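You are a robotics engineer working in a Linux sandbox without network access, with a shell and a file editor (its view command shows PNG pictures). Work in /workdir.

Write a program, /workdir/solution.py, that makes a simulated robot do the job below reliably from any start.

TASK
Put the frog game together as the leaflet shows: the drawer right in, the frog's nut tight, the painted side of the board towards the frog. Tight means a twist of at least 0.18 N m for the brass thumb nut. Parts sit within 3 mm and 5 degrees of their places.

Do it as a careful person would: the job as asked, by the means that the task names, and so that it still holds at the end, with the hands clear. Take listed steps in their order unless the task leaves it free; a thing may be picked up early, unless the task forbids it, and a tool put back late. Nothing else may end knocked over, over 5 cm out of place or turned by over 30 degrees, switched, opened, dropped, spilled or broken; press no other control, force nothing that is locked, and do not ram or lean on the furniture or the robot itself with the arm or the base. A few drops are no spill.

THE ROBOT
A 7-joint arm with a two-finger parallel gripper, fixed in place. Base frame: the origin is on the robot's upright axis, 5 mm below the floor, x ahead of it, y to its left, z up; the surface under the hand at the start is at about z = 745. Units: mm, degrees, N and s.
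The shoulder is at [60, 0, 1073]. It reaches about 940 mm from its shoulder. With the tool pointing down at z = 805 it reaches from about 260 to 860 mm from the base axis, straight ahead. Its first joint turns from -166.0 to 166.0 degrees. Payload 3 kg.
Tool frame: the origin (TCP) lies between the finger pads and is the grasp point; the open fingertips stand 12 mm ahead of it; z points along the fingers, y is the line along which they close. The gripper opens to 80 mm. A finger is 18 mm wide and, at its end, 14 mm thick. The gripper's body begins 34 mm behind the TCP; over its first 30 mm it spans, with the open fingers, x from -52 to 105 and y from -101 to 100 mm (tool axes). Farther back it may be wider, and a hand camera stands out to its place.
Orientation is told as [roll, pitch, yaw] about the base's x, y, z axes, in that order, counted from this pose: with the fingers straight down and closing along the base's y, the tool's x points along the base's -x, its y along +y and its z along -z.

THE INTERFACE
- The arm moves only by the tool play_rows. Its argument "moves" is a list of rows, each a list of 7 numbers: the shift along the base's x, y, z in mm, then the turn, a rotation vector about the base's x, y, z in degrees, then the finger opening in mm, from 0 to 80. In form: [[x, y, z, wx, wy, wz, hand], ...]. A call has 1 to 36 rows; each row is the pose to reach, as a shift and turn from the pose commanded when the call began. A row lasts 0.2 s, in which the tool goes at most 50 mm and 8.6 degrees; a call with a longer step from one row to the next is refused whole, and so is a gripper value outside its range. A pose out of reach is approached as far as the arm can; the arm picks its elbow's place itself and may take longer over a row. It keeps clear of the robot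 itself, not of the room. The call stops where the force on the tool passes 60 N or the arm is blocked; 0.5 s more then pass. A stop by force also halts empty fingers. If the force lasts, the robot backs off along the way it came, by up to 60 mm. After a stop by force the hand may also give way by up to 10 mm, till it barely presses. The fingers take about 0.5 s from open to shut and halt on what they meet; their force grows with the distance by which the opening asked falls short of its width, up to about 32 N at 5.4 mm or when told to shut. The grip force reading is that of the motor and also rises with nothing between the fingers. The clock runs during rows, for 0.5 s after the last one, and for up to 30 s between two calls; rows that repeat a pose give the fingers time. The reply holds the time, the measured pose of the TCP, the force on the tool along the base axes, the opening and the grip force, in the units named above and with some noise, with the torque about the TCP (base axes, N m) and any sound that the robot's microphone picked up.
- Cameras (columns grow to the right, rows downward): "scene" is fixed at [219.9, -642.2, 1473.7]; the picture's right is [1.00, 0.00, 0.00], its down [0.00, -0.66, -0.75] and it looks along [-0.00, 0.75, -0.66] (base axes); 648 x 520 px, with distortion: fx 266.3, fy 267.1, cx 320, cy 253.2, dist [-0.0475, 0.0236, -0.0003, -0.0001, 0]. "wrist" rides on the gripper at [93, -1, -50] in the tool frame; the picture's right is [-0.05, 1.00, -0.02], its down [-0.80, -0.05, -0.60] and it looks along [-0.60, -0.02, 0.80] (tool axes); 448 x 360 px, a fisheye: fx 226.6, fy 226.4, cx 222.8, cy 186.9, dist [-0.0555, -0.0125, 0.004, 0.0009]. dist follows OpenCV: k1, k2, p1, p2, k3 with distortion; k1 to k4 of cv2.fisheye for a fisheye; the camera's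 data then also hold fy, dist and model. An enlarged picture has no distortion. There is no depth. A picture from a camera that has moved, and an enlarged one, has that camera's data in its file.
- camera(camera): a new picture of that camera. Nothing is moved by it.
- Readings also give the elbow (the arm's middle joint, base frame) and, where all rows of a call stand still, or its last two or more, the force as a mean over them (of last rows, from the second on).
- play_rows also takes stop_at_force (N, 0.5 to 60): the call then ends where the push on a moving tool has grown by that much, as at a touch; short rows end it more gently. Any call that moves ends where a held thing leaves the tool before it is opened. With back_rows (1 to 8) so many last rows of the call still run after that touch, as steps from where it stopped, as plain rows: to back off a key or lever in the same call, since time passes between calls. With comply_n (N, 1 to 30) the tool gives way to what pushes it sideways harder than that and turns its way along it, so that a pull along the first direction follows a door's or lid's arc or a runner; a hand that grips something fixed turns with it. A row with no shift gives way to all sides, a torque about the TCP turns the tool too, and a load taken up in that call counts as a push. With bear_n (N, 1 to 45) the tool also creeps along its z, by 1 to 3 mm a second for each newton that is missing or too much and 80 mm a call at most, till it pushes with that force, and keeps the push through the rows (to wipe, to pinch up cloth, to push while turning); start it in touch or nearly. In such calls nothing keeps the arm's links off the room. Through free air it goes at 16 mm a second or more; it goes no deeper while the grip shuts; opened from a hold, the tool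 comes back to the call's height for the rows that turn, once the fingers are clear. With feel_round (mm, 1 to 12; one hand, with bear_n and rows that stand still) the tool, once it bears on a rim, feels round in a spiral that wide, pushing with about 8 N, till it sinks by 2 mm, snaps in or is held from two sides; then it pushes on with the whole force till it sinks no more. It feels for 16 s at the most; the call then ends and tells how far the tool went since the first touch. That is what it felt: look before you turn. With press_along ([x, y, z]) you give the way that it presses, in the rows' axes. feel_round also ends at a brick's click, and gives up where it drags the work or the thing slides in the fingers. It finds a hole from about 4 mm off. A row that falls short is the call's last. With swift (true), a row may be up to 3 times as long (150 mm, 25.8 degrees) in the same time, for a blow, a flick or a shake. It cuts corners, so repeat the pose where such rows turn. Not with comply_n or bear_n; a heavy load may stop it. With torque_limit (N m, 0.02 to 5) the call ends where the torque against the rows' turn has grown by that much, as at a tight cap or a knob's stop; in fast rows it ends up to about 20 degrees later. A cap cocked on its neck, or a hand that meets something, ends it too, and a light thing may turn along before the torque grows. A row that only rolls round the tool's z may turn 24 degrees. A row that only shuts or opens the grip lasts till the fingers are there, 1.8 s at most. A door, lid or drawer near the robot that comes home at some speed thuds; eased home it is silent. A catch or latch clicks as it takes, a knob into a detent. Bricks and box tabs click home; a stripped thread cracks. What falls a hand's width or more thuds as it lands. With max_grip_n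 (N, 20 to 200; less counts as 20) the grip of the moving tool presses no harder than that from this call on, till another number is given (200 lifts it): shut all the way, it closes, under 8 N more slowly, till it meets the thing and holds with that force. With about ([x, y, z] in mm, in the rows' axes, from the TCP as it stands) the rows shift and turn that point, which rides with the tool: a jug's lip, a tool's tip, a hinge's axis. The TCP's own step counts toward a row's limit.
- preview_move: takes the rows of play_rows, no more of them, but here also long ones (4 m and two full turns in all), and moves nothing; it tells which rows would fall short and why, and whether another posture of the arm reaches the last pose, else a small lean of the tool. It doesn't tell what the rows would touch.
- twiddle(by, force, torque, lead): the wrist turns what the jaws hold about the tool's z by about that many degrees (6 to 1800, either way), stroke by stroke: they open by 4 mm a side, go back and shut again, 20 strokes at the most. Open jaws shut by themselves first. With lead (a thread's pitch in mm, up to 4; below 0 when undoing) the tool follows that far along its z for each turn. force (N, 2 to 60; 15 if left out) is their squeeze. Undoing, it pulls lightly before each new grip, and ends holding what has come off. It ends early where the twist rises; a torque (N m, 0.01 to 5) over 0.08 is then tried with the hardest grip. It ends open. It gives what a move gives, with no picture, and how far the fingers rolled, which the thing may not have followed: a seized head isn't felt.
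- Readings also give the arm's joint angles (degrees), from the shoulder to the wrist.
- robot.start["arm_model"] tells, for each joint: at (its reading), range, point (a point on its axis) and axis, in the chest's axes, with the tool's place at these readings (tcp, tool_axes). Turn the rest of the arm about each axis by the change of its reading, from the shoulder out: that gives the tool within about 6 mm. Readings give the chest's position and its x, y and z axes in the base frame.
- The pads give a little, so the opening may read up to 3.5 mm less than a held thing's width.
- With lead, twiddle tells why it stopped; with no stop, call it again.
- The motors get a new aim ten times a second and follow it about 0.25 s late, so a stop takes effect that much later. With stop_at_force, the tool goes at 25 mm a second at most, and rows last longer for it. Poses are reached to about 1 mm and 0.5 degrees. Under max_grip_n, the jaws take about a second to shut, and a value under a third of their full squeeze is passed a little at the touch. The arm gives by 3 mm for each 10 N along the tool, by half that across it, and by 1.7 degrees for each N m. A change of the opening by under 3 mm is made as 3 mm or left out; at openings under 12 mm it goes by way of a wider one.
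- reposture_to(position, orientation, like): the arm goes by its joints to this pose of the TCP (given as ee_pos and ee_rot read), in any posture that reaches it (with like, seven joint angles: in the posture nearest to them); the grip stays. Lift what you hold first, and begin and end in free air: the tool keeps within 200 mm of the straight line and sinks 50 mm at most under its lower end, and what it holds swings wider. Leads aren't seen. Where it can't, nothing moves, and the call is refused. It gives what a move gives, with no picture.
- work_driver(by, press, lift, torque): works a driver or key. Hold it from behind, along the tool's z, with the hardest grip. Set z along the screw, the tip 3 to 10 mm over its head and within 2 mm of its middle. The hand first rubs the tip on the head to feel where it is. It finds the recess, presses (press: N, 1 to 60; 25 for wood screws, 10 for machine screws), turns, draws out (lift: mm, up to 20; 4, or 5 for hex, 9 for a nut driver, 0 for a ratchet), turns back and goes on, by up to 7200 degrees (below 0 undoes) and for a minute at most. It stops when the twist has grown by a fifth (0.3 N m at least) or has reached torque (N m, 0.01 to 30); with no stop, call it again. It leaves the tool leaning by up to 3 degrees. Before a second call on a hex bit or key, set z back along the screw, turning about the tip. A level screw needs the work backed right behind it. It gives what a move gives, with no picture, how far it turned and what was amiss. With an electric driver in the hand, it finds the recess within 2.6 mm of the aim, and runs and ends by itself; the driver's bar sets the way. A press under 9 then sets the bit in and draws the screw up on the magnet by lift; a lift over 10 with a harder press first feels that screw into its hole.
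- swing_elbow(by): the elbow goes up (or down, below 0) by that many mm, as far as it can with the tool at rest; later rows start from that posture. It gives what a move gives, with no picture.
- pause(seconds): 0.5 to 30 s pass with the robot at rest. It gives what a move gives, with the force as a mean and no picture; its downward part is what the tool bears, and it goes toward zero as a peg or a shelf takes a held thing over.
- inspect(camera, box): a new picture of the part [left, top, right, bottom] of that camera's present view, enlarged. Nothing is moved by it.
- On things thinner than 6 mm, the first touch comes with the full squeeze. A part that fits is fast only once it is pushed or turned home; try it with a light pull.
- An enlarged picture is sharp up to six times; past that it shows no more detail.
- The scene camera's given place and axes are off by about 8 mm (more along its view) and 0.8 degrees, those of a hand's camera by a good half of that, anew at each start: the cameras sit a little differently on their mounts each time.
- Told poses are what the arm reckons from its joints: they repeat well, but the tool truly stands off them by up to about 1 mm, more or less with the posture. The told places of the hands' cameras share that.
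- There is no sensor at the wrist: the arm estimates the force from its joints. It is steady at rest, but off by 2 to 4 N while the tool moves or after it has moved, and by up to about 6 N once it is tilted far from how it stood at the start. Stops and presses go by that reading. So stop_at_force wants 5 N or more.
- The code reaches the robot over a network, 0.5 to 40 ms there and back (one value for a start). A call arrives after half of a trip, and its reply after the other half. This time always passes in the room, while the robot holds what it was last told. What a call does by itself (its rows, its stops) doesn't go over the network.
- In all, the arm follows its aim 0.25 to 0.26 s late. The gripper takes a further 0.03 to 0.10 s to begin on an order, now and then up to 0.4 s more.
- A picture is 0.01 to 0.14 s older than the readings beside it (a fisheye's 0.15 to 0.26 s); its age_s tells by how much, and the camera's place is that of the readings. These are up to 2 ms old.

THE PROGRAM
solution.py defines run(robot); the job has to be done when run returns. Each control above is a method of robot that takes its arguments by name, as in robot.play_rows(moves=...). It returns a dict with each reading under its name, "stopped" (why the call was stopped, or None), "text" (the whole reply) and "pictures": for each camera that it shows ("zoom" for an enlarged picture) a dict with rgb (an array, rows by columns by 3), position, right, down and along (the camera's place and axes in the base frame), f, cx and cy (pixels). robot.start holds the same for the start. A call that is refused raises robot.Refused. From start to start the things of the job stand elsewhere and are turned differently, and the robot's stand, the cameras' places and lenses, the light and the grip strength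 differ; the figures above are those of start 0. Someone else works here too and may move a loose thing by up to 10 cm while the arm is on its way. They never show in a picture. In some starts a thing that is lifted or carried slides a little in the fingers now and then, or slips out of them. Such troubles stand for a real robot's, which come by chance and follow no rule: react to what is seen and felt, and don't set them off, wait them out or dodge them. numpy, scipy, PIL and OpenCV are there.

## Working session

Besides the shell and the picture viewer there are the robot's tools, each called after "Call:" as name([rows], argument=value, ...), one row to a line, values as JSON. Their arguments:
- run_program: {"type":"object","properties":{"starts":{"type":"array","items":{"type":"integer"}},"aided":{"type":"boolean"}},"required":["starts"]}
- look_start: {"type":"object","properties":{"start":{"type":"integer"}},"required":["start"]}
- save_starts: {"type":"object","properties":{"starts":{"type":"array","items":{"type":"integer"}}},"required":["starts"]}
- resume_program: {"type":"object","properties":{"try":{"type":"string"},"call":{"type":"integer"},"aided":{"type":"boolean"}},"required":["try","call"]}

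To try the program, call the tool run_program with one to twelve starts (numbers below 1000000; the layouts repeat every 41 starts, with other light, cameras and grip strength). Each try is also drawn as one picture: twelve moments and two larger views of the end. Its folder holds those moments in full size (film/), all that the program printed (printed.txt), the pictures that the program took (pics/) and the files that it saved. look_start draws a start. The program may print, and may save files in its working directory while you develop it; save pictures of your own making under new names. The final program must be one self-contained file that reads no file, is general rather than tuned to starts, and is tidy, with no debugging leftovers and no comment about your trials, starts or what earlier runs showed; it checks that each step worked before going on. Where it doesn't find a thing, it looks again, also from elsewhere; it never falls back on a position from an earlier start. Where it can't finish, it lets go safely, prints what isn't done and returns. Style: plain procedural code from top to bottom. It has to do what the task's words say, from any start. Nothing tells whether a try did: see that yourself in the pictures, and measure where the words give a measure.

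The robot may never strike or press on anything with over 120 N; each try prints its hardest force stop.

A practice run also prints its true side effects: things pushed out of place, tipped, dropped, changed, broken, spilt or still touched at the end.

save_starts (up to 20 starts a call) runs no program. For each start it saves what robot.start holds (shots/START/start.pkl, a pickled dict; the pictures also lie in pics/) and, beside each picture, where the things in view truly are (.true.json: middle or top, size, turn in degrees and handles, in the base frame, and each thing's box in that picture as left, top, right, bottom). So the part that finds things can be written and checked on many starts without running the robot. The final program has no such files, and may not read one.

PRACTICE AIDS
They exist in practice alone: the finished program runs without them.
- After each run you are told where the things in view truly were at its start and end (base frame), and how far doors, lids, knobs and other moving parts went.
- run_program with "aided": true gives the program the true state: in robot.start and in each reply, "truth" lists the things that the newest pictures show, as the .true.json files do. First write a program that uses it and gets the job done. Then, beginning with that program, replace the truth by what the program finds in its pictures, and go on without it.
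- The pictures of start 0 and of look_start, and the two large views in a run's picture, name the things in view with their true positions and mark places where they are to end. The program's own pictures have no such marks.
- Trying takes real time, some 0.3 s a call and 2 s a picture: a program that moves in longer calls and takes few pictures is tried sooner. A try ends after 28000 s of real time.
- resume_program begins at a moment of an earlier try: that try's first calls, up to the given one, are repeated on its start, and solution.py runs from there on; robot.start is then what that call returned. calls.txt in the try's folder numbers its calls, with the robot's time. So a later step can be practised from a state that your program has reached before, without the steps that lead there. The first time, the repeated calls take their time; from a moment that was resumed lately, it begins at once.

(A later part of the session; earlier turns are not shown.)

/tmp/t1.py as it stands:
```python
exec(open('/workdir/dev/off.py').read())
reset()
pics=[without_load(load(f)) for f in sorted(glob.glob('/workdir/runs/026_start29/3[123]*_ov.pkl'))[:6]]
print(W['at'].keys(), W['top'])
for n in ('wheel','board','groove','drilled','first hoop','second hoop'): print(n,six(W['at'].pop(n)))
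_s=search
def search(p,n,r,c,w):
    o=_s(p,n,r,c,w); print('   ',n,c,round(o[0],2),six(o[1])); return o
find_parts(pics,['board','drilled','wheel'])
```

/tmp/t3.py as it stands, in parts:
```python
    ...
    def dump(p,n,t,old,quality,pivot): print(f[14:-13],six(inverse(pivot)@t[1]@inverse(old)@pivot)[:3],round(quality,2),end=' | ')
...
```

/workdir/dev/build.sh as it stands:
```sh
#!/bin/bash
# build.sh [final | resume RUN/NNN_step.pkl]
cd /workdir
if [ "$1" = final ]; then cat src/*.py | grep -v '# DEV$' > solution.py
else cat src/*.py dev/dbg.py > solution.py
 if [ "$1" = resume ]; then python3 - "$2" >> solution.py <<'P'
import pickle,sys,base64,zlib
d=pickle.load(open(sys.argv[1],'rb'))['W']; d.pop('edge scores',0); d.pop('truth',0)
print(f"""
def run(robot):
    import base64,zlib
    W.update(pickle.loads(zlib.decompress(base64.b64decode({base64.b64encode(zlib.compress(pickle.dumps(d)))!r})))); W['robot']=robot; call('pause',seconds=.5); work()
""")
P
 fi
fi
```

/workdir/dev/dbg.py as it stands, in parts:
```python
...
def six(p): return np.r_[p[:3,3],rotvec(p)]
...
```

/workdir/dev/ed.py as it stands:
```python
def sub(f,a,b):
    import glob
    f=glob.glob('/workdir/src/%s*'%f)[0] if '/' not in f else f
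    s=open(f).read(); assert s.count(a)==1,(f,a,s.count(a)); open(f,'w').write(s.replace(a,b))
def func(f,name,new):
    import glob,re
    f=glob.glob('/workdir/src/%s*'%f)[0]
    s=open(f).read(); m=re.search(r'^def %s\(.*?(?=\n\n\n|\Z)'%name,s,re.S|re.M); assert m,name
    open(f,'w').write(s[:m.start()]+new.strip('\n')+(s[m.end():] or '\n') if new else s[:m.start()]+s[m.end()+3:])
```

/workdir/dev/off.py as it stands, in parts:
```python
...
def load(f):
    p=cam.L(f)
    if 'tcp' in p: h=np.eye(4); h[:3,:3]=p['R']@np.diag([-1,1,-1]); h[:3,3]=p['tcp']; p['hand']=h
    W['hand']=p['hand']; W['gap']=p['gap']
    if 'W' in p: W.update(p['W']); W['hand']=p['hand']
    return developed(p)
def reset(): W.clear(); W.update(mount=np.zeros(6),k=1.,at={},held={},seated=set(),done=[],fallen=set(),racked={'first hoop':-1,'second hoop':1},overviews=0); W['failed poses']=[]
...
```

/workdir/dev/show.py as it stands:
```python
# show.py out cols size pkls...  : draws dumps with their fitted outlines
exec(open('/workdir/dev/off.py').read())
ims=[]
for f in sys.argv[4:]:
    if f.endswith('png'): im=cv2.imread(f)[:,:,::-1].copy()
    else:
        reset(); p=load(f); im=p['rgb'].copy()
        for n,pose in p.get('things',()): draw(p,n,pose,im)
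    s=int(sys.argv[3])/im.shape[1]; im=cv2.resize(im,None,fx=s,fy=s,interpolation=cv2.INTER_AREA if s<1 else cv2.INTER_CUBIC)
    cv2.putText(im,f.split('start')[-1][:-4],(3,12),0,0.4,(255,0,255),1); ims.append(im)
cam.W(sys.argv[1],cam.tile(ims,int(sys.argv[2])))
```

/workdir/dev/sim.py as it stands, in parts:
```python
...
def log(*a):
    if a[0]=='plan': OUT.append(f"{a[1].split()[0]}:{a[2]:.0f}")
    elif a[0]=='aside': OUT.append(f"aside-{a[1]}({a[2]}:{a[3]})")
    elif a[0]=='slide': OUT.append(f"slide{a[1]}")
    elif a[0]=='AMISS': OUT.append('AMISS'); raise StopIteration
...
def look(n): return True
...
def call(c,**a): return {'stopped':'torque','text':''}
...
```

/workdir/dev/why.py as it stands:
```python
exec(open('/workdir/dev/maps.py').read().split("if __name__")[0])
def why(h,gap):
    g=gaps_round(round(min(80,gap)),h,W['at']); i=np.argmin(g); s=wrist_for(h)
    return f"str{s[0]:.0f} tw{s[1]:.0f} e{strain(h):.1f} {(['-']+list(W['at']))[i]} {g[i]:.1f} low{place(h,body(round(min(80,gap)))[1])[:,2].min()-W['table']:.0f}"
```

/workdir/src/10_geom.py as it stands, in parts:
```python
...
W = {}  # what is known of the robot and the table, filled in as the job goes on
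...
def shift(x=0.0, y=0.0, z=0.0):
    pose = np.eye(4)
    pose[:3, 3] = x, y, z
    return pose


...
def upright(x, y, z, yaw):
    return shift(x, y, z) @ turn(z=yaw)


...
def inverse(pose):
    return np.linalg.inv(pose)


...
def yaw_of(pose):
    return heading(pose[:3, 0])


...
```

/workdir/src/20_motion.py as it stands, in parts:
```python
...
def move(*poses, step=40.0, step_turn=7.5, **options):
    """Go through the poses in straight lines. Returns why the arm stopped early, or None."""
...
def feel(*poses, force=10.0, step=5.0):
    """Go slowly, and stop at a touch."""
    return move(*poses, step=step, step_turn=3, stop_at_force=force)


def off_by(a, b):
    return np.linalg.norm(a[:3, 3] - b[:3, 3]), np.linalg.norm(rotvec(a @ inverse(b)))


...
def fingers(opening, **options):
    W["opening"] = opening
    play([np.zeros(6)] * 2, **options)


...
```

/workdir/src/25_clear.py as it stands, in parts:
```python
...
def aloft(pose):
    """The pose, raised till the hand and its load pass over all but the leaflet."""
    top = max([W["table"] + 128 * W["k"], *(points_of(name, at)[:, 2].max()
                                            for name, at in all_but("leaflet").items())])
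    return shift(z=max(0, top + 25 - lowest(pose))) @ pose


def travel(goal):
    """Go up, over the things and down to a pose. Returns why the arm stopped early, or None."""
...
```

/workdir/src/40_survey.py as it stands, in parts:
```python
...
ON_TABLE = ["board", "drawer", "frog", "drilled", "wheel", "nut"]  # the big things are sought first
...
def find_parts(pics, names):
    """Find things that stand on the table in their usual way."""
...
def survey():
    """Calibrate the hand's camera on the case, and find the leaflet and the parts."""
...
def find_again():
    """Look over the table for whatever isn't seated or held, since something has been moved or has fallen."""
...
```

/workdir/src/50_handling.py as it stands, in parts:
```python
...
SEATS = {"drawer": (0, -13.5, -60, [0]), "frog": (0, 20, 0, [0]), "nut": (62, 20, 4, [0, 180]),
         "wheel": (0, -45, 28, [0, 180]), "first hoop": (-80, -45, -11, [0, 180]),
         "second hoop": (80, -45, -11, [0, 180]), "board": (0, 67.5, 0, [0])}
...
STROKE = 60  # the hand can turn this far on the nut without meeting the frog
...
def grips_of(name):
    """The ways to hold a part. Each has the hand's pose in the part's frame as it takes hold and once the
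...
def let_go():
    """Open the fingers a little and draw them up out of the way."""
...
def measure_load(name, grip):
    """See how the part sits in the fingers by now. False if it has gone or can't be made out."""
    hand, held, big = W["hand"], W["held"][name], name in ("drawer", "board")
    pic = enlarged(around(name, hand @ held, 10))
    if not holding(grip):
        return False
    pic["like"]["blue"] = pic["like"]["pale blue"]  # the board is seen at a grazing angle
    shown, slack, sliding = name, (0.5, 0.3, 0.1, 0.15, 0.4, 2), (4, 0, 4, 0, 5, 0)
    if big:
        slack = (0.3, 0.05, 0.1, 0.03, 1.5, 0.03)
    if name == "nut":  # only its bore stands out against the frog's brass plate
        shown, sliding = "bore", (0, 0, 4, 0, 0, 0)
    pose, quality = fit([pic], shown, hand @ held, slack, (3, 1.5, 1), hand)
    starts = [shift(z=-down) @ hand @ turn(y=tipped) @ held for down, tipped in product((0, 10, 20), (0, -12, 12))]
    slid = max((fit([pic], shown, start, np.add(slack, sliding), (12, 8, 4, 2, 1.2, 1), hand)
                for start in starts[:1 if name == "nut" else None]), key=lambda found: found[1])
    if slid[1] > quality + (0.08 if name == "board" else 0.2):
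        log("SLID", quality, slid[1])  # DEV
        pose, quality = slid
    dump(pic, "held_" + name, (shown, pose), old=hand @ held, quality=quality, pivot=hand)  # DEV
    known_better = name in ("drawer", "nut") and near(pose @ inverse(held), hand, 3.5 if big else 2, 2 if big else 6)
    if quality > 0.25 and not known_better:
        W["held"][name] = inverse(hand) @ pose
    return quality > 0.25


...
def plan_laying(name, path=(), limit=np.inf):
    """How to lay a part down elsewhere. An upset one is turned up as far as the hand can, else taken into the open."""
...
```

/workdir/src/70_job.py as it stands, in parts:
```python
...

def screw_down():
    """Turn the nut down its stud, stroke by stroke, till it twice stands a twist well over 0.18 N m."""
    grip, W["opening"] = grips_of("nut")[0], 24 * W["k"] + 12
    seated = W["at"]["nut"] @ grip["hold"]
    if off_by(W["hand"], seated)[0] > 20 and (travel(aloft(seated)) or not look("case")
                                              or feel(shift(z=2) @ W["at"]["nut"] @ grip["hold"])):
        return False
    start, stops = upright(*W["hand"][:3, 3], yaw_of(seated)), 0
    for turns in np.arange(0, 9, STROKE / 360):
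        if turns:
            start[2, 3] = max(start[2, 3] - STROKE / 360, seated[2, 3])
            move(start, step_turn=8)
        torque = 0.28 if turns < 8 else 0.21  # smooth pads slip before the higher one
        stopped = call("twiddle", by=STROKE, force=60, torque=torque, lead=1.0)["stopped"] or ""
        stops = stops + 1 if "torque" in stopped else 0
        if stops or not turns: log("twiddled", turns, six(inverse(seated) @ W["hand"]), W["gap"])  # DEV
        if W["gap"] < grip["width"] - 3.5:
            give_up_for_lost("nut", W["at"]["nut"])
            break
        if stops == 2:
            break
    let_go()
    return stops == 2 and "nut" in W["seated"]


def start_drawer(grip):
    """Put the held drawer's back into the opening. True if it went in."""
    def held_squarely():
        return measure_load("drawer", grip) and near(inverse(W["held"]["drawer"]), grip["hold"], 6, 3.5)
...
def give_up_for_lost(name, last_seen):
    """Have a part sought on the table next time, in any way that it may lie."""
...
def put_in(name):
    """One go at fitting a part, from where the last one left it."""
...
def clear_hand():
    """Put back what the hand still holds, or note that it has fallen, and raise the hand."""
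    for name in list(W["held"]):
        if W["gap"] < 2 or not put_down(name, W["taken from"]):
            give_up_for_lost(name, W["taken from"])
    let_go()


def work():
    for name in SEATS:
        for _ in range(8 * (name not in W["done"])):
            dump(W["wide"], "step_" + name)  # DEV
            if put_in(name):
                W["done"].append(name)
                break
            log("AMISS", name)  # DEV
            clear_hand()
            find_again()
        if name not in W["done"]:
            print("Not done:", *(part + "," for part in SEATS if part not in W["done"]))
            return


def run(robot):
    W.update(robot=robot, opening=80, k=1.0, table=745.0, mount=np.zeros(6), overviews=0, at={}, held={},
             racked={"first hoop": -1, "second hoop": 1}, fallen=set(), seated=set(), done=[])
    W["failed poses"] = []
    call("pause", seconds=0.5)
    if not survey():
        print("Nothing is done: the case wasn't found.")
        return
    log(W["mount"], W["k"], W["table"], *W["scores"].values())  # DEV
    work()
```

```bash
cd /workdir; cat > /tmp/e.py <<'E'
exec(open('/workdir/dev/ed.py').read())
sub('50','''    shown, slack, sliding = name, (0.5, 0.3, 0.1, 0.15, 0.4, 2), (4, 0, 4, 0, 5, 0)
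    if big:
        slack = (0.3, 0.05, 0.1, 0.03, 1.5, 0.03)
    if name == "nut":  # only its bore stands out against the frog's brass plate
        shown, sliding = "bore", (0, 0, 4, 0, 0, 0)
''','''    slack = (0.3, 0.05, 0.1, 0.03, 1.5, 0.03) if big else (0.5, 0.3, 0.1, 0.15, 0.4, 2)
    shown, sliding = name, (4 if big else 0.5, 0, 4, 0, 5, 0)
    if name == "nut":  # only its bore stands out against the frog's brass plate
        shown, slack, sliding = "bore", (0.05, 0.3, 4, 0.05, 0.05, 0.05), 0
''')
func('70','screw_down','''
def screw_down():
    """Turn the nut down its stud, stroke by stroke, till it twice stands a twist well over 0.18 N m."""
    grip = grips_of("nut")[0]
    if off_by(W["hand"], W["at"]["nut"] @ grip["hold"])[0] > 20:
        W["opening"] = grip["width"] + 12
        if (travel(aloft(W["at"]["nut"] @ grip["hold"])) or not look("case")
                or feel(shift(z=2) @ W["at"]["nut"] @ grip["hold"])):
            return False
        fingers(0)
    seated, W["opening"] = W["at"]["nut"] @ grip["hold"], grip["width"] + 12
    start, stops = upright(*W["hand"][:3, 3], yaw_of(seated)), 0
    for turns in np.arange(0, 9, STROKE / 360):
        if W["gap"] < grip["width"] - 3.5:
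            give_up_for_lost("nut", W["at"]["nut"])
            return False
        if turns:
            start[2, 3] = max(start[2, 3] - STROKE / 360, seated[2, 3])
            move(start, step_turn=8)
        torque = 0.28 if turns < 8 else 0.21  # smooth pads slip before the higher one
        stopped = call("twiddle", by=STROKE, force=60, torque=torque, lead=1.0)["stopped"]
        stops = stops + 1 if "torque" in (stopped or "") else 0
        if stops or not turns: log("twiddled", turns, six(inverse(seated) @ W["hand"]), W["gap"])  # DEV
        if stops == 2:
            break
    let_go()
    return stops == 2
''')
func('70','work','''
def work():
    """Fit the parts in the leaflet's order, with several goes at each. Stops at the first that won't go in."""
    for name in SEATS:
        for _ in range(8 * (name not in W["done"])):
            dump(W["wide"], "step_" + name)  # DEV
            if put_in(name):
                W["done"].append(name)
                break
            log("AMISS", name)  # DEV
            clear_hand()
            find_again()
        if name not in W["done"]:
            return
''')
func('70','run','''
def run(robot):
    W.update(robot=robot, opening=80, k=1.0, table=745.0, mount=np.zeros(6), overviews=0, at={}, held={},
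             racked={"first hoop": -1, "second hoop": 1}, fallen=set(), seated=set(), done=[])
    W["failed poses"] = []
    try:
        call("pause", seconds=0.5)
        if survey():
            log(W["mount"], W["k"], W["table"], *W["scores"].values())  # DEV
            work()
    except robot.Refused as refusal:
        print("The robot refused a call:", refusal)
        clear_hand()
    if len(W["done"]) < len(SEATS):
        print("Not fitted:", ", ".join(name for name in SEATS if name not in W["done"]))
''')
E
python3 /tmp/e.py; python3 /tmp/t1.py | tail -6; cat dev/sim.py; cat dev/simdrop.py; cat dev/sv.py
```

```text
second hoop [670.82 207.35 745.78   0.    -0.   152.41]
    board [776.   304.   803.57] 0.37 [786.66 274.69 745.78   0.     0.   124.  ]
    drilled [684.   200.   748.67] 0.72 [710.39 185.79 740.     0.     0.   152.  ]
    drilled [712.   412.   748.67] 0.0 [787.1 487.1 740.    0.    0.  122. ]
    wheel [704.   408.   752.52] 0.58 [708.52 412.52 752.52   0.     0.   -68.  ]
    wheel [-16.   644.   752.52] -0.64 [-28.43 646.26 752.52   0.     0.   -54.  ]
# sim.py pkls... : dry run of the plan with perfect sensing; reports strain/collisions along all moves
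exec(open('/workdir/dev/why.py').read())
OUT=[]; IMS=[]
def log(*a):
    if a[0]=='plan': OUT.append(f"{a[1].split()[0]}:{a[2]:.0f}")
    elif a[0]=='aside': OUT.append(f"aside-{a[1]}({a[2]}:{a[3]})")
    elif a[0]=='slide': OUT.append(f"slide{a[1]}")
    elif a[0]=='AMISS': OUT.append('AMISS'); raise StopIteration
def check(h,tag):
    s=wrist_for(h)
    if s[0]>722 or abs(s[1]-45)>163 or s[0]<215 or s[2]<-33: WARN.add(f"!{tag}:"+('far' if s[0]>722 else 'near' if s[0]<215 else 'bend' if s[2]<-33 else 'twist'))
    for what,held in [(round(min(80,W['gap'])),np.eye(4)),*W['held'].items()]:
        for n,at in W['at'].items():
            if tag in('slide_case','let_go') and n in('case',*W['seated']): continue
            if isinstance(what,str) and (n=='case' and tag in('lower_in','start_drawer') or (kind_of(what),n) in(('nut','frog'),('hoop','drilled'),('board','groove'),('hoop','drawer'))): continue
            if gap_between(what,h@held,n,at)<(-3 if not isinstance(what,str) and n==CUR[0] else 0): WARN.add(f"!{tag}:{what}-{n}")
WARN=set(); CUR=[0]
def play(rows,**o):
    import inspect
    tag=next(f.function for f in inspect.stack(0)[1:] if f.function not in('move','feel','settle','travel','fingers'))
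    st=W['hand']
    if W['opening']>0: W['gap']=min(80,W['opening'])
    elif tag=='pick_up': W['gap']=CUR[1]['width']
    elif tag=='slide_case': W['gap']=40*W['k']
    elif tag=='push_drawer': W['gap']=0
    for i,r in enumerate(rows):
        W['hand']=shift(*(st[:3,3]+r[:3]))@turn(*r[3:6])@shift(*-st[:3,3])@st
        if tag=='lower_in' and W['hand'][2,3]<hand_for(CUR[0],CUR[1]['seat'])[2,3]: W['hand']=hand_for(CUR[0],CUR[1]['seat']); return 'touch'
        if (i%3==0 or 'stop_at_force' not in o) and not(tag=='push_drawer' and o.get('stop_at_force')==25): check(W['hand'],tag)
    W['joints']=[0]*6+[-wrist_for(W['hand'])[1]]
_pick=pick_up
def pick_up(n,g): CUR[:]=n,g; return _pick(n,g)
def look(n): return True
def measure_load(n,g): return True
def call(c,**a): return {'stopped':'torque','text':''}
def sits_right(name):
    at=W['at']; W['opening']=80; slant,distance={"drawer": (8, 230), "board": (40, 330)}.get(name, (25, 230))
    look_from(points_of({"drawer":"knob"}.get(name,name),at[name]).mean(0),distance,yaw_of(at["case"])+90+np.array([0,-30,30,-60,60]),slant); return True
def dry(label):
    OUT.clear(); WARN.clear(); t=time.time()
    im,px=canvas(W['middle'],.27); paint(im,px,W['at'])
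    try: work()
    except StopIteration: pass
    im2,px=canvas(W['middle'],.27); paint(im2,px,W['at']); fr,lo,hi=W['top']
    cv2.polylines(im,[px(place(fr,[[lo[0],lo[1],0],[hi[0],lo[1],0],[hi[0],hi[1],0],[lo[0],hi[1],0]])).astype(np.int32)],True,(255,0,255)); cv2.putText(im,label,(4,14),0,.45,(0,255,255))
    IMS.extend([im,im2]); print(label,f'{time.time()-t:.0f}s',*OUT,*sorted(WARN),flush=True)
def first(s): 
    reset(); load(sorted(glob.glob(sorted(d for d in glob.glob('/workdir/runs/0[2-9]*') if int(d.split('start')[-1])%41==s and glob.glob(d+'/0*step_drawer.pkl'))[-1]+'/*step_drawer.pkl'))[0]); W['joints']=[0]*6+[-wrist_for(W['hand'])[1]]; W['seated']=set()
if __name__=='__main__':
    for s in sys.argv[1:]: first(int(s)); dry(s)
    cam.W('/tmp/a.png',cam.tile(IMS,4))
# dry run of righting plans for tumbled parts
import sys; A=sys.argv[1:]
exec(open('/workdir/dev/sim.py').read().split("if __name__=='__main__'")[0])
def see_how_it_lies(n,g):
    up=g[2,:3]; r=max(rests_of(n)[:2 if 'hoop' in n else None]+[resting(n,turn(x=-90))],key=lambda r:r[2,:3]@up+.1*(r[2,2]>.9)); W['at'][n]=upright(*g[:2,3],0,yaw_of(g)-yaw_of(r))@r; return True
rng=np.random.default_rng(int(A[0]))
for n in ('frog','nut','first hoop'):
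  for t in TUMBLED[kind_of(n)]:
    for rep in range(2):
        s=rng.choice([0,1,15,19,23,27,17,22,24]); f=sorted(glob.glob(f'/workdir/runs/02[0-2]_start{s}/*step_frog.pkl'))[0]; reset(); load(f); W['joints']=[0]*6+[-wrist_for(W['hand'])[1]]; W['seated']=set(W['seated'])
        for i in range(99):
            p=upright(*(W['at'][n][:2,3]+rng.normal(size=2)*50),0,rng.uniform(0,360))@resting(n,turn(*t))
            if gaps_round(n,p,all_but(n)).min()>3: break
        W['at'][n]=p; W['fallen']={n}; W['racked'].pop(n,0); OUT.clear(); WARN.clear(); t0=time.time()
        ok=put_in(n); print(s,n,t,ok,f'{time.time()-t0:.0f}s',*OUT,*sorted(WARN),flush=True)
exec(open('/workdir/dev/maps.py').read().split("if __name__")[0])
for d in sys.argv[1:]:
    s=int(d.split('start')[1]); reset(); T,k,tb=truth(s); W['table']=745; t0=time.time()
    P=[load(f'{d}/sv{i}.pkl') for i in range(3)]; seams=[]
    if '011' in d:
        for sg,n in ((-1,'fl'),(1,'fr')):
            p=load(f'{d}/{n}.pkl'); p['clear']=np.ones_like(p['clear']); seams.append((p,find_seam(p,sg)))
    def err(n): e=inverse(T[n])@W['at'][n]; return np.r_[e[:3,3],yaw_of(e)].round(1)
    W['at']['case']=spot(P,'case'); print(s,'case',round(W['score'],2),err('case'),end=' ')
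    q=calibrate(seams,P,(14,8,4,2)); print(err('case'),round(250*(W['k']-k),1),round(q,2),end=' ')
    if '011' in d:
        q=calibrate(seams,[load(f'{d}/c{i}.pkl') for i in range(4)],(6,3,1.5,1)); print(err('case'),round(250*(W['k']-k),1),round(q,2),W['mount'],end='')
    Zs=[load(f'{d}/sz{i}.pkl') for i in range(3)] if '008' in d else P
    P=[dict(pic, eye=nudged(pic["told"], W["mount"])) for pic in P]
    L=W['at']['leaflet']=find_leaflet(P); w=np.linalg.norm(L[:3,0])*W['k']*400
    print('\n  leaflet',place(L,np.array([0,92,0])*W['k']).round(),round(yaw_of(L)),round(w),find_parts(Zs,['board','drawer','frog','drilled','wheel','nut']),[float(x) for x in W['scores'].values()])
    T['drilled']=T['rack']; print('  ',*[f'{n} {err(n)[[0,1,3]].round()}' for n in ['board','drawer','frog','drilled','wheel','nut'] if n in W['at']],round(time.time()-t0,1))
```

```bash
cd /workdir; nproc; cat > dev/regspot.py <<'E'
# regspot.py runs... : find_parts on the first overview vs. what the run found
exec(open('/workdir/dev/off.py').read())
for d in sys.argv[1:]:
    st=sorted(glob.glob(d+'/0*_step_drawer.pkl'))
    if not st: continue
    reset(); load(st[0]); old=dict(W['at'])
    reset(); pics=[load(f) for f in sorted(glob.glob(d+'/0*_ov.pkl'))[:6]]; W['racked']={'first hoop':-1,'second hoop':1}; W['at']['leaflet']=old['leaflet']
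    t=time.time(); find_parts(pics,ON_TABLE)
    print(d[-11:],round(time.time()-t),[(n,'missing' if n not in W['at'] else round(off_by(old[n],W['at'][n])[0])) for n in ON_TABLE if n not in W['at'] or off_by(old[n],W['at'][n])[0]>3],end=' | ',flush=True)
E
ls -d runs/02[126]_start* | OMP_NUM_THREADS=1 xargs -P 4 -n 9 python3 dev/regspot.py; echo; (OMP_NUM_THREADS=1 python3 dev/sim.py 36 31 & OMP_NUM_THREADS=1 python3 dev/sim.py 29 33 & OMP_NUM_THREADS=1 python3 - <<'E'
exec(open('/workdir/dev/off.py').read())
reset(); load('/workdir/runs/026_start31/201_step_nut.pkl'); t=time.time(); p=plan_laying('nut'); print(six(W['at']['nut']@p[0]['take']),time.time()-t)
E
wait)
```

```text
2
022_start22 18 [] | 021_start10 19 [] | /021_start7 19 [] | 026_start31 20 [] | /021_start8 18 [] | 022_start23 20 [] | 026_start32 20 [] | 021_start11 21 [] | 022_start24 20 [] | /021_start9 21 [] | 026_start33 21 [] | 021_start12 23 [] | 022_start25 19 [] | 026_start34 18 [] | 022_start15 22 [] | 021_start14 21 [] | 022_start26 20 [] | 026_start35 20 [] | 022_start17 24 [] | 021_start16 22 [] | 026_start36 20 [] | 022_start27 23 [] | 022_start18 21 [] | /021_start2 20 [] | 026_start37 17 [] | 022_start19 21 [] | /021_start3 21 [] | 026_start38 13 [] | 026_start39 13 [] | /021_start4 15 [] | 022_start20 17 [] | /021_start6 9 [] | 022_start21 10 [] | 
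aside nut 90 16 (38, array([638.42, -74.34, 757.56,  87.98,  21.56,  22.64]))
[714.07 -21.15 760.82   6.78 -17.14  42.83] 2.1179020404815674
29 14s aside-frog(0:16) slide37 drawer:9 frog:2 nut:7 wheel:2 first:12 second:10 board:2
36 15s aside-frog(0:16) slide7 drawer:7 frog:1 nut:6 wheel:2 first:8 second:6 board:2
31 10s aside-frog(0:16) drawer:2 frog:1 nut:6 wheel:1 first:12 second:10 board:2
33 15s aside-wheel(0:16) slide4 drawer:10 frog:1 nut:8 wheel:4 first:7 second:5 board:5Traceback (most recent call last):
  File "/workdir/dev/regspot.py", line 9, in <module>
    print(d[-11:],round(time.time()-t),[(n,'missing' if n not in W['at'] else round(off_by(old[n],W['at'][n])[0])) for n in ON_TABLE if n not in W['at'] or off_by(old[n],W['at'][n])[0]>3],end=' | ',flush=True)
                                                                                                                                                                   ~~~^^^
KeyError: 'wheel'
```

```bash
cd /workdir; dev/build.sh; python3 -c "import ast;ast.parse(open('solution.py').read())"
```

```text
(no output)
```

Call:
run_program(starts=[0,1,6,15,19,24,36,37], aided=true)

```text
start 0: the program ran to its end; ended at 1699 s after 778 calls; force stops 0; side effects: none; picture: runs/027_start0/film.png
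truly, at the start (base frame, mm): frog game case middle [574.0, 318.0, 808.0], turned -62.0 degrees; scoring drawer middle [323.0, 625.0, 769.0], turned 159.0 degrees; green frog middle [604.0, -6.0, 776.0], turned 107.0 degrees; paddle wheel middle [471.0, 194.0, 759.0], turned -27.0 degrees; painted back board middle [835.0, 96.0, 815.0], turned 99.0 degrees; brass hoop middle [665.0, 83.0, 786.0], turned 137.0 degrees; brass hoop middle [736.0, 18.0, 786.0], turned 137.0 degrees; brass thumb nut middle [641.0, -191.0, 752.0], turned 133.0 degrees; drilled block middle [700.0, 50.0, 754.0], turned -43.0 degrees; grooved block middle [835.0, 96.0, 759.0], turned -81.0 degrees
truly, at the end (base frame, mm): frog game case middle [574.0, 317.0, 808.0], turned -62.0 degrees; scoring drawer middle [323.0, 625.0, 769.0], turned 159.0 degrees; green frog middle [598.0, 309.0, 850.0], turned -62.0 degrees; paddle wheel middle [484.0, 217.0, 759.0], turned -27.0 degrees; painted back board middle [638.0, 350.0, 882.0], turned -62.0 degrees; brass hoop middle [572.0, 219.0, 841.0], turned 119.0 degrees; brass hoop middle [492.0, 370.0, 841.0], turned -63.0 degrees; brass thumb nut middle [624.0, 268.0, 830.0], turned -50.0 degrees; leaflet middle [754.0, 500.0, 887.0], turned -55.0 degrees
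not done ['drawer', 'wheel']
Not fitted: drawer, wheel

start 1: the program ran to its end; ended at 1522 s after 739 calls; force stops 0; side effects: rana wheel was dropped, not set down; picture: runs/027_start1/film.png
truly, at the start (base frame, mm): frog game case middle [606.0, 215.0, 810.0], turned -39.0 degrees; scoring drawer middle [369.0, 476.0, 771.0], turned -147.0 degrees; green frog middle [650.0, -142.0, 778.0], turned -111.0 degrees; paddle wheel middle [714.0, 508.0, 761.0], turned -116.0 degrees; painted back board middle [867.0, -2.0, 817.0], turned 142.0 degrees; brass hoop middle [755.0, -29.0, 788.0], turned 102.0 degrees; brass hoop middle [774.0, -122.0, 788.0], turned 102.0 degrees; brass thumb nut middle [746.0, -188.0, 755.0], turned 3.0 degrees
truly, at the end (base frame, mm): frog game case middle [607.0, 216.0, 810.0], turned -39.0 degrees; scoring drawer middle [599.0, 204.0, 780.0], turned -39.0 degrees; green frog middle [631.0, 217.0, 851.0], turned -40.0 degrees; paddle wheel middle [716.0, 507.0, 761.0], turned -123.0 degrees; painted back board middle [653.0, 270.0, 883.0], turned -39.0 degrees; brass hoop middle [642.0, 125.0, 842.0], turned 141.0 degrees; brass hoop middle [512.0, 233.0, 842.0], turned 140.0 degrees; brass thumb nut middle [671.0, 190.0, 832.0], turned 96.0 degrees
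not done ['wheel']
Not fitted: wheel

start 6: the program ran to its end; ended at 1449 s after 726 calls; force stops 0; side effects: none; picture: runs/027_start6/film.png
truly, at the start (base frame, mm): frog game case middle [604.0, 367.0, 801.0], turned 83.0 degrees; scoring drawer middle [365.0, 565.0, 764.0], turned -107.0 degrees; green frog middle [760.0, 90.0, 771.0], turned 148.0 degrees; paddle wheel middle [557.0, 613.0, 754.0], turned 52.0 degrees; painted back board middle [930.0, 135.0, 807.0], turned 118.0 degrees; brass hoop middle [634.0, 41.0, 780.0], turned 135.0 degrees; brass hoop middle [698.0, -23.0, 780.0], turned 135.0 degrees; brass thumb nut middle [746.0, -125.0, 748.0], turned 23.0 degrees; drilled block middle [666.0, 9.0, 750.0], turned -45.0 degrees
truly, at the end (base frame, mm): frog game case middle [595.0, 395.0, 801.0], turned 35.0 degrees; scoring drawer middle [603.0, 383.0, 773.0], turned 34.0 degrees; green frog middle [600.0, 418.0, 840.0], turned 35.0 degrees; paddle wheel middle [621.0, 359.0, 838.0], turned -146.0 degrees; painted back board middle [879.0, 160.0, 762.0], turned 131.0 degrees; brass hoop middle [686.0, 404.0, 832.0], turned -145.0 degrees; brass hoop middle [555.0, 313.0, 832.0], turned -145.0 degrees; grooved block middle [968.0, 153.0, 755.0], turned -61.0 degrees; drilled block middle [666.0, 8.0, 750.0], turned -45.0 degrees; leaflet middle [874.0, 522.0, 867.0], turned -55.0 degrees
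not done ['board']
Not fitted: board

start 15: the program ran to its end; ended at 1609 s after 819 calls; force stops 0; side effects: none; picture: runs/027_start15/film.png
truly, at the start (base frame, mm): frog game case middle [572.0, 231.0, 796.0], turned -87.0 degrees; scoring drawer middle [293.0, 459.0, 759.0], turned -11.0 degrees; green frog middle [524.0, -45.0, 766.0], turned -119.0 degrees; paddle wheel middle [512.0, 547.0, 750.0], turned 37.0 degrees; painted back board middle [772.0, -19.0, 802.0], turned 100.0 degrees; brass hoop middle [658.0, -23.0, 775.0], turned 120.0 degrees; brass hoop middle [703.0, -99.0, 775.0], turned 120.0 degrees; brass thumb nut middle [642.0, -120.0, 744.0], turned 6.0 degrees; drilled block middle [680.0, -61.0, 746.0], turned -60.0 degrees
truly, at the end (base frame, mm): frog game case middle [578.0, 213.0, 796.0], turned -86.0 degrees; scoring drawer middle [564.0, 211.0, 768.0], turned -86.0 degrees; green frog middle [594.0, 197.0, 834.0], turned -86.0 degrees; paddle wheel middle [534.0, 210.0, 833.0], turned -86.0 degrees; painted back board middle [644.0, 217.0, 864.0], turned -86.0 degrees; brass hoop middle [539.0, 132.0, 826.0], turned -86.0 degrees; brass hoop middle [529.0, 289.0, 826.0], turned 94.0 degrees; brass thumb nut middle [601.0, 153.0, 817.0], turned -131.0 degrees; leaflet middle [796.0, 343.0, 873.0], turned -58.0 degrees
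not done ['nut']
Not fitted: nut

start 19: the program ran to its end; ended at 1432 s after 708 calls; force stops 0; side effects: rana drawer was dropped, not set down; rana frog was dropped, not set down; picture: runs/027_start19/film.png
truly, at the start (base frame, mm): frog game case middle [387.0, 347.0, 806.0], turned -122.0 degrees; scoring drawer middle [80.0, 620.0, 770.0], turned -130.0 degrees; green frog middle [493.0, 166.0, 777.0], turned 144.0 degrees; paddle wheel middle [359.0, 632.0, 760.0], turned 29.0 degrees; painted back board middle [695.0, 402.0, 813.0], turned 5.0 degrees; brass hoop middle [584.0, 295.0, 786.0], turned 174.0 degrees; brass hoop middle [672.0, 286.0, 786.0], turned 174.0 degrees; brass thumb nut middle [620.0, 46.0, 755.0], turned 90.0 degrees
truly, at the end (base frame, mm): frog game case middle [394.0, 343.0, 806.0], turned -123.0 degrees; scoring drawer middle [381.0, 352.0, 779.0], turned -123.0 degrees; green frog middle [398.0, 321.0, 845.0], turned -123.0 degrees; paddle wheel middle [357.0, 369.0, 843.0], turned -123.0 degrees; painted back board middle [686.0, 402.0, 813.0], turned 5.0 degrees; brass hoop middle [313.0, 302.0, 837.0], turned -123.0 degrees; brass hoop middle [400.0, 434.0, 837.0], turned -123.0 degrees; brass thumb nut middle [377.0, 281.0, 827.0], turned 34.0 degrees; grooved block middle [683.0, 401.0, 761.0], turned 5.0 degrees; drilled block middle [628.0, 290.0, 757.0], turned -6.0 degrees; leaflet middle [512.0, 714.0, 881.0], turned -30.0 degrees
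not done ['board']
Not fitted: board

start 24: the program ran to its end; ended at 1526 s after 773 calls; force stops 0; side effects: rana drawer was dropped, not set down; rana board was dropped, not set down; picture: runs/027_start24/film.png
truly, at the start (base frame, mm): frog game case middle [209.0, 445.0, 802.0], turned -33.0 degrees; scoring drawer middle [39.0, 660.0, 767.0], turned -72.0 degrees; green frog middle [542.0, 383.0, 774.0], turned 152.0 degrees; paddle wheel middle [300.0, 560.0, 758.0], turned 8.0 degrees; painted back board middle [619.0, 515.0, 808.0], turned 120.0 degrees; brass hoop middle [377.0, 282.0, 782.0], turned -98.0 degrees; brass hoop middle [388.0, 366.0, 782.0], turned -98.0 degrees; brass thumb nut middle [519.0, 248.0, 753.0], turned -34.0 degrees; drilled block middle [382.0, 324.0, 755.0], turned 82.0 degrees; grooved block middle [619.0, 515.0, 758.0], turned -60.0 degrees; leaflet middle [339.0, 795.0, 887.0], turned -34.0 degrees
truly, at the end (base frame, mm): frog game case middle [248.0, 486.0, 802.0], turned -50.0 degrees; scoring drawer middle [238.0, 477.0, 776.0], turned -50.0 degrees; green frog middle [269.0, 484.0, 839.0], turned -50.0 degrees; paddle wheel middle [215.0, 459.0, 837.0], turned 130.0 degrees; painted back board middle [528.0, 477.0, 750.0], turned 120.0 degrees; brass hoop middle [167.0, 517.0, 831.0], turned -50.0 degrees; brass hoop middle [264.0, 401.0, 831.0], turned -50.0 degrees; brass thumb nut middle [300.0, 454.0, 821.0], turned 26.0 degrees; grooved block middle [618.0, 514.0, 758.0], turned -60.0 degrees; drilled block middle [382.0, 324.0, 755.0], turned 82.0 degrees; leaflet middle [339.0, 795.0, 887.0], turned -34.0 degrees
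not done ['board']
Not fitted: board

start 36: the program ran to its end; ended at 2063 s after 911 calls; force stops 0; side effects: none; picture: runs/027_start36/film.png
truly, at the start (base frame, mm): frog game case middle [304.0, 487.0, 801.0], turned -105.0 degrees; scoring drawer middle [65.0, 689.0, 762.0], turned -30.0 degrees; green frog middle [581.0, 409.0, 770.0], turned -48.0 degrees; paddle wheel middle [340.0, 673.0, 753.0], turned 70.0 degrees; painted back board middle [714.0, 429.0, 807.0], turned 149.0 degrees; brass hoop middle [446.0, 239.0, 779.0], turned -150.0 degrees; brass hoop middle [526.0, 285.0, 779.0], turned 31.0 degrees; brass thumb nut middle [568.0, 165.0, 747.0], turned 129.0 degrees; drilled block middle [486.0, 262.0, 749.0], turned 30.0 degrees
truly, at the end (base frame, mm): frog game case middle [358.0, 435.0, 801.0], turned -131.0 degrees; scoring drawer middle [347.0, 444.0, 772.0], turned -131.0 degrees; green frog middle [585.0, 414.0, 770.0], turned -55.0 degrees; paddle wheel middle [324.0, 466.0, 839.0], turned 50.0 degrees; painted back board middle [663.0, 477.0, 821.0], turned 149.0 degrees; brass hoop middle [270.0, 403.0, 833.0], turned 49.0 degrees; brass thumb nut middle [332.0, 373.0, 822.0], turned 159.0 degrees; grooved block middle [711.0, 431.0, 753.0], turned -33.0 degrees; leaflet middle [577.0, 738.0, 878.0], turned -31.0 degrees; drilled block middle [486.0, 262.0, 749.0], turned 30.0 degrees
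not done ['frog', 'first hoop', 'board']
Not fitted: frog, first hoop, board

start 37: the program ran to its end; ended at 1319 s after 636 calls; force stops 0; side effects: none; picture: runs/027_start37/film.png
truly, at the start (base frame, mm): frog game case middle [580.0, 358.0, 787.0], turned -142.0 degrees; scoring drawer middle [327.0, 595.0, 751.0], turned 114.0 degrees; green frog middle [628.0, 90.0, 758.0], turned -9.0 degrees; paddle wheel middle [403.0, 430.0, 743.0], turned -157.0 degrees; painted back board middle [770.0, 184.0, 793.0], turned 146.0 degrees; brass hoop middle [644.0, 195.0, 767.0], turned 141.0 degrees; brass hoop middle [710.0, 141.0, 767.0], turned 141.0 degrees; brass thumb nut middle [717.0, -22.0, 737.0], turned 92.0 degrees
truly, at the end (base frame, mm): frog game case middle [419.0, 235.0, 787.0], turned 133.0 degrees; scoring drawer middle [428.0, 243.0, 760.0], turned 133.0 degrees; green frog middle [397.0, 236.0, 824.0], turned 133.0 degrees; paddle wheel middle [451.0, 262.0, 822.0], turned 133.0 degrees; painted back board middle [651.0, 109.0, 746.0], turned 114.0 degrees; brass hoop middle [399.0, 319.0, 816.0], turned 133.0 degrees; brass hoop middle [501.0, 208.0, 816.0], turned 133.0 degrees; brass thumb nut middle [365.0, 265.0, 806.0], turned 119.0 degrees; drilled block middle [678.0, 167.0, 739.0], turned -39.0 degrees; grooved block middle [770.0, 184.0, 743.0], turned -34.0 degrees
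not done ['board']
Not fitted: board
```

```bash
cd /workdir
python3 dev/lg.py 027_start0 | grep -v again | cut -c1-130; python3 dev/lg.py 027_start1 | grep -i wheel | cut -c1-130
```

```text
== 027_start0
[52] [-2.4 -0.4 -0.5 -0.2 0.0 0.32] 1.07 744.91 0.53 0.13 0.78 0.76 0.83 0.77 0.62
[52] room 25.57 25.57 25.57
[52] aside wheel 0 16 (14, ([262.5, 432.8, 758.7, 0., 0., 30.]))
[64] play_rows row 7: the held thing left the tool; the commanded pose is now the measured one [] [471.6 191. 793.8] [-0.9 -0.2 -0
[64] AMISS drawer
[85] room 55.11 26.04 1341.23
[85] aside wheel 0 0
[85] AMISS drawer
[107] room 55.12 26.04 1322.16
[107] aside wheel 0 0
[107] AMISS drawer
[128] room 55.16 26.09 1342.38
[128] aside wheel 0 0
[128] AMISS drawer
[162] DROP frog 117.11
[164] play_rows None ['heard: thud'] [618.1 -20.7 930.] [1.7 -0.7 -0.3] gap 45.90 j 91.00 24.70
[168] AMISS frog
[190] fallen frog 0.78
[200] lies frog [0.7 0.7 0.1 0.0 0.0 0.2] [621.7 7.7 744.3 -0.0 1.1 101.8] 1.01
[206] 206_look_frog [-2.6 -8.8 0.0 -0.0 0.0 5.74] 0.12
[206] AMISS frog
[227] fallen frog 0.76
[237] lies frog [0.7 0.7 0.1 0.0 0.0 0.2] [581.7 52.0 744.3 1.2 2.9 100.5] 2.84
[254] SLID 0.00 0.86
[254] 254_held_frog [0.7 0.5 -10.7 0.0 0.1 0.57] 0.86
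[264] lowered frog (0, 0) [-0.3 -0.5 2.3 0.0 -0. -0.11]
[286] DROP nut 39.41
[292] AMISS nut
[313] fallen nut 0.61
[323] lies nut [0.3 0.9 0.8 0.3] [640.8 -192.5 744.3 -0.2 0.5 59.19] 0.55
[432] twiddled 6.5 [0.9 1.2 -0.6 0.0 0.2 -4.6] 40.30
[434] twiddled 6.6 [0.3 0.8 0.2 0. -0.2 -3.7] 39.30
[437] aside wheel 0 0
[437] plan wheel inf None
[437] room 54.93 25.86 1313.37
[437] aside wheel 0 0
[437] AMISS wheel
[458] aside wheel 0 0
[458] plan wheel inf None
[458] room 54.89 25.81 1339.82
[458] aside wheel 0 0
[458] AMISS wheel
[479] aside wheel 0 0
[479] plan wheel inf None
[479] room 55.00 25.27 1358.04
[479] aside wheel 0 0
[479] AMISS wheel
[500] aside wheel 0 0
[500] plan wheel inf None
[500] room 54.90 25.83 1349.31
[500] aside wheel 0 0
[500] AMISS wheel
[536] DROP first hoop 50.37
[542] AMISS first hoop
[563] fallen first hoop 0.11
[573] lies first hoop [0.6 0.6 0.1 0.0 0.0] [735.1 17.1 750.2 0.9 -0.3 136.58] 0.81
[590] 590_held_first_hoop [-0.3 0.2 0.1 -0.0 0.3 1.8] 0.79
[603] play_rows row 6: TOUCH [492. 369. 856.9] [0. 0.9 2.2] gap 56.30 j 85.10 -120.60
[603] stuck first hoop 9.88
[605] lowered first hoop (0, 0) [-0.2 -1.4 -0.2 0.2 -0.2 -1.85]
[613] sits first hoop 0.66 2.80 5.01 False
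[613] AMISS first hoop
[716] DROP board 95.03
[722] AMISS board
[450] DROP wheel 90.62
[456] AMISS wheel
[477] aside wheel 0 0
[477] plan wheel inf None
[477] aside wheel 0 0
[477] plan wheel inf None
[477] aside wheel 0 0
[477] plan wheel inf None
[477] aside wheel 0 0
[477] plan wheel inf None
[477] aside wheel 0 0
[477] plan wheel inf None
[477] AMISS wheel
[498] aside wheel 0 0
[498] plan wheel inf None
[498] aside wheel 0 0
[498] plan wheel inf None
[498] aside wheel 0 0
[498] plan wheel inf None
[498] aside wheel 0 0
[498] plan wheel inf None
[498] aside wheel 0 0
[498] plan wheel inf None
[498] AMISS wheel
[519] aside wheel 0 0
[519] plan wheel inf None
[519] aside wheel 0 0
[519] plan wheel inf None
[519] aside wheel 0 0
[519] plan wheel inf None
[519] aside wheel 0 0
[519] plan wheel inf None
[519] aside wheel 0 0
[519] plan wheel inf None
[519] AMISS wheel
```

```bash
cd /workdir; cat > dev/lgu.sh <<'E'
#!/bin/bash
# lgu.sh RUN [pattern] : unusual lines, repeats folded
python3 /workdir/dev/lg.py $1 | grep -v 'again' | grep -E "${2:-.}" | sed 's/; the commanded pose is now the measured one//' | cut -c1-125 | awk '{k=$0; sub(/^\[[0-9]+\] /,"",k); if(!(k in s)){s[k]=1; print}}'
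E
chmod +x dev/lgu.sh; dev/lgu.sh 027_start15 'nut|twid' ; echo; dev/lgu.sh 027_start19 | tail -12; echo; dev/lgu.sh 027_start36 'frog|hoop' | head -50
```

```text
[241] DROP nut 119.67
[247] AMISS nut
[268] fallen nut 0.75
[278] lies nut [0.7 0.8 0.9 0.2] [597.7 -83.0 750.4 179.0 -14.6 -0.38] 179.55
[278] aside nut 102 16 (21, ([555.6, -91.9, 753.8, 0., 139.8, 113.28]))
[304] lies nut [0.8 0.3 0.2 0.8] [552.0 -93.4 747.9 0.2 126.7 127.71] 89.58
[304] aside nut 24 16 (13, ([555.6, -91.9, 742.4, 0., 37.4, 176.07]))
[330] lies nut [0.6 0.9 0.7 0.3] [556.4 -94.6 736.5 -1.5 0.0 39.48] 1.55
[423] twiddle the jaws are shut, and hold nothing [] [592.7 172.9 827.5] [-0.4 0.3 -0.1] gap 0.00 j 123.50 -139.90
[444] fallen nut 0.08
[454] lies nut [0.1 0.0 0.0 0.0] [594.7 166.0 807.9 -1.5 -2.0 91.83] 2.28
[457] 457_look_nut [8.9 4.0 0. 0. -0. 6.37] 0.23
[487] lies nut [0.1 0.0 0.0 0.] [594.4 165.8 808.1 -1.0 -1.9 92.41] 1.98
[490] 490_look_nut [9.3 3.9 0. 0. -0. 4.49] 0.23
[521] lies nut [0.1 0.0 0.0 0.] [594.5 166.1 808.1 -1.7 -1.6 92.58] 2.15
[571] lies nut [0.1 0.0 0.0 0.] [594.5 166.0 808.1 -1.7 -1.3 92.11] 1.96
[669] lies nut [0.0 0.0 0.0 0.0] [594.4 165.8 808.1 0.0 -1.2 90.8] 1.15
[788] lies nut [0.1 0.0 0.0 0.] [594.4 166.1 808.0 -1.9 -0.9 93.39] 1.95

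[463] AMISS wheel
[484] aside wheel 0 16 (64, ([301.1, 580.9, 760.5, 0., 0., 0.]))
[517] SLID 0.70 1.00
[552] DROP first hoop 62.45
[558] AMISS first hoop
[579] fallen first hoop 0.13
[589] lies first hoop [0.5 0.7 0.1 0.1 0.1] [672.2 285.5 755.1 0.1 0.3 -6.04] 0.38
[644] SLID 0.52 0.89
[644] 644_held_second_hoop [-1.5 -0.6 1.4 -0.2 -0.6 3.38] 0.89
[675] DROP board 48.81
[681] AMISS board
[705] 705_look_board [25.2 1. -0. 0. 0. -1.37] 0.31

[52] aside frog 0 16 (4, ([688.5, 286.7, 739.2, 0., 0., 30.]))
[66] DROP frog 44.76
[92] fallen frog 0.58
[102] lies frog [0.7 0.7 0.1 0.0 0.0 0.1] [578.9 429.4 739.4 -3.5 2.0 -54.32] 3.95
[146] fallen frog 0.68
[156] lies frog [0.7 0.7 0.1 0.0 0.0 0.1] [578.9 429.4 739.2 -1.8 1.3 -54.35] 2.15
[200] fallen frog 0.67
[210] lies frog [0.7 0.7 0.1 0.0 0.0 0.1] [578.9 429.2 739.4 -2.8 1.7 -54.36] 3.19
[252] aside frog 0 0
[252] plan frog inf None
[252] AMISS frog
[283] lies frog [0.7 0.7 0.1 0.0 0.0 0.2] [578.9 429.4 739.5 -2.9 1.7 -54.34] 3.32
[314] lies frog [0.7 0.7 0.1 0.0 0.0 0.1] [578.8 429.4 739.4 -2.6 1.7 -54.28] 3.09
[345] lies frog [0.7 0.7 0.1 0.0 0.0 0.1] [578.9 429.5 739.3 -1.2 1.0 -54.33] 1.59
[376] lies frog [0.8 0.8 0.1 0.0 0.0 0.1] [578.8 429.4 739.1 -2.7 1.8 -54.3] 3.21
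[433] lies frog [0.7 0.7 0.1 0.0 0.0 0.1] [578.6 429.4 739.0 -1.4 1.2 -54.29] 1.89
[588] lies frog [0.7 0.7 0.1 0.0 0.0 0.1] [578.7 429.4 739.1 -1.8 1.2 -54.33] 2.20
[640] DROP first hoop 130.81
[646] AMISS first hoop
[667] fallen first hoop 0.08
[677] lies first hoop [0.0 0.0 0.0 0.0 0.0] [440.1 241.3 745.2 2.5 4.9 32.02] 5.49
[677] fallen frog 0.57
[686] lies frog [0.7 0.7 0.1 0.0 0.0 0.1] [578.6 429.6 739.3 -3.6 2.1 -54.36] 4.06
[689] 689_look_first_hoop [-8.7 -14.2 -0. -0. -0. 8.97] 0.12
[720] lies first hoop [0.0 0.0 0.0 0.0 0.0] [484.9 219.7 764.7 8.7 140.5 107.43] 105.26
[729] lies frog [0.7 0.7 0.1 0.0 0.0 0.1] [578.5 429.8 738.9 -1.2 1.1 -54.31] 1.68
[732] 732_look_first_hoop [-9.0 -14.1 -0. -0. -0. 8.79] 0.12
[763] lies first hoop [0.0 0.1 0.0 0.0 0.0] [480.3 260.8 738.5 -2.1 3.5 24.2] 4.09
[763] fallen frog 0.66
[772] lies frog [0.8 0.8 0.1 0.0 0.0 0.1] [578.6 429.8 738.8 -3.4 2.0 -54.29] 3.85
[775] 775_look_first_hoop [-8.9 -14. -0. -0. -0. 9.1] 0.12
[806] lies first hoop [0.0 0.0 0.0 0.0 0.0] [483.8 219.7 764.4 8.9 139.0 106.87] 104.93
[815] lies frog [0.7 0.7 0.1 0.0 0.0 0.1] [578.5 429.9 738.9 -3.6 2.1 -54.34] 4.12
[896] lies first hoop [0.0 0.0 0.0 0.0 0.0] [443.4 243. 745.5 2.8 0.4 30.51] 2.87
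[905] lies frog [0.7 0.7 0.1 0.0 0.0 0.1] [578.6 429.7 739.1 -1.9 1.3 -54.25] 2.30
```

```bash
cd /workdir; python3 dev/lg.py -a 027_start15 | grep -E '^\[(3[3-9].|4[0-2].)\]' | cut -c1-140| head -20; python3 dev/show.py /tmp/a.png 4 400 runs/027_start15/3[45]*held_nut.pkl runs/027_start15/454_lies[01]*.pkl runs/027_start19/705_look_board.pkl runs/027_start36/283_lies1*.pkl runs/027_start36/6[56]*_ov.pkl
```

```text
[330] lies nut [0.6 0.9 0.7 0.3] [556.4 -94.6 736.5 -1.5 0.0 39.48] 1.55
[330] plan nut 5.9 (([0., 0., 17.8, 0., 0., 30.]), (180.0))
[333] 333_look_nut [-0.2 0.0 -0. 0. 0. -0.12] 0.95
[336] 336_look_nut [0.1 0.7 0.0 -0.0 -0.0 2.97] 1.00
[342] grip nut 23.5 23.7 [0.2 0.0 0.2 0.1 0.2 0.03]
[346] 346_held_nut [-0. 0.3 0.1 0. -0. 0.] 1.00
[348] 348_look_case [0.3 -0.4 -0.2 0.0 0. -0.19] 0.82
[352] 352_held_nut [-0. 0.3 0.2 0. -0. 0.] 1.00
[354] 354_look_case [-0.2 -0.2 -0.0 0. -0. -0.07] 0.66
[356] play_rows row 6: TOUCH [594.6 171. 832.9] [0.2 -0.1 0.] gap 23.40 j 118.70 -142.40
[356] lowered nut (0, 0) [0.3 0.0 7.0 -0.0 -0.1 -0.01]
[357] twiddled 0.0 [-0.0 -0.3 6.7 0.2 -0.2 -60.11] 37.40
[423] twiddle the jaws are shut, and hold nothing [] [592.7 172.9 827.5] [-0.4 0.3 -0.1] gap 0.00 j 123.50 -139.90
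[423] AMISS nut
```

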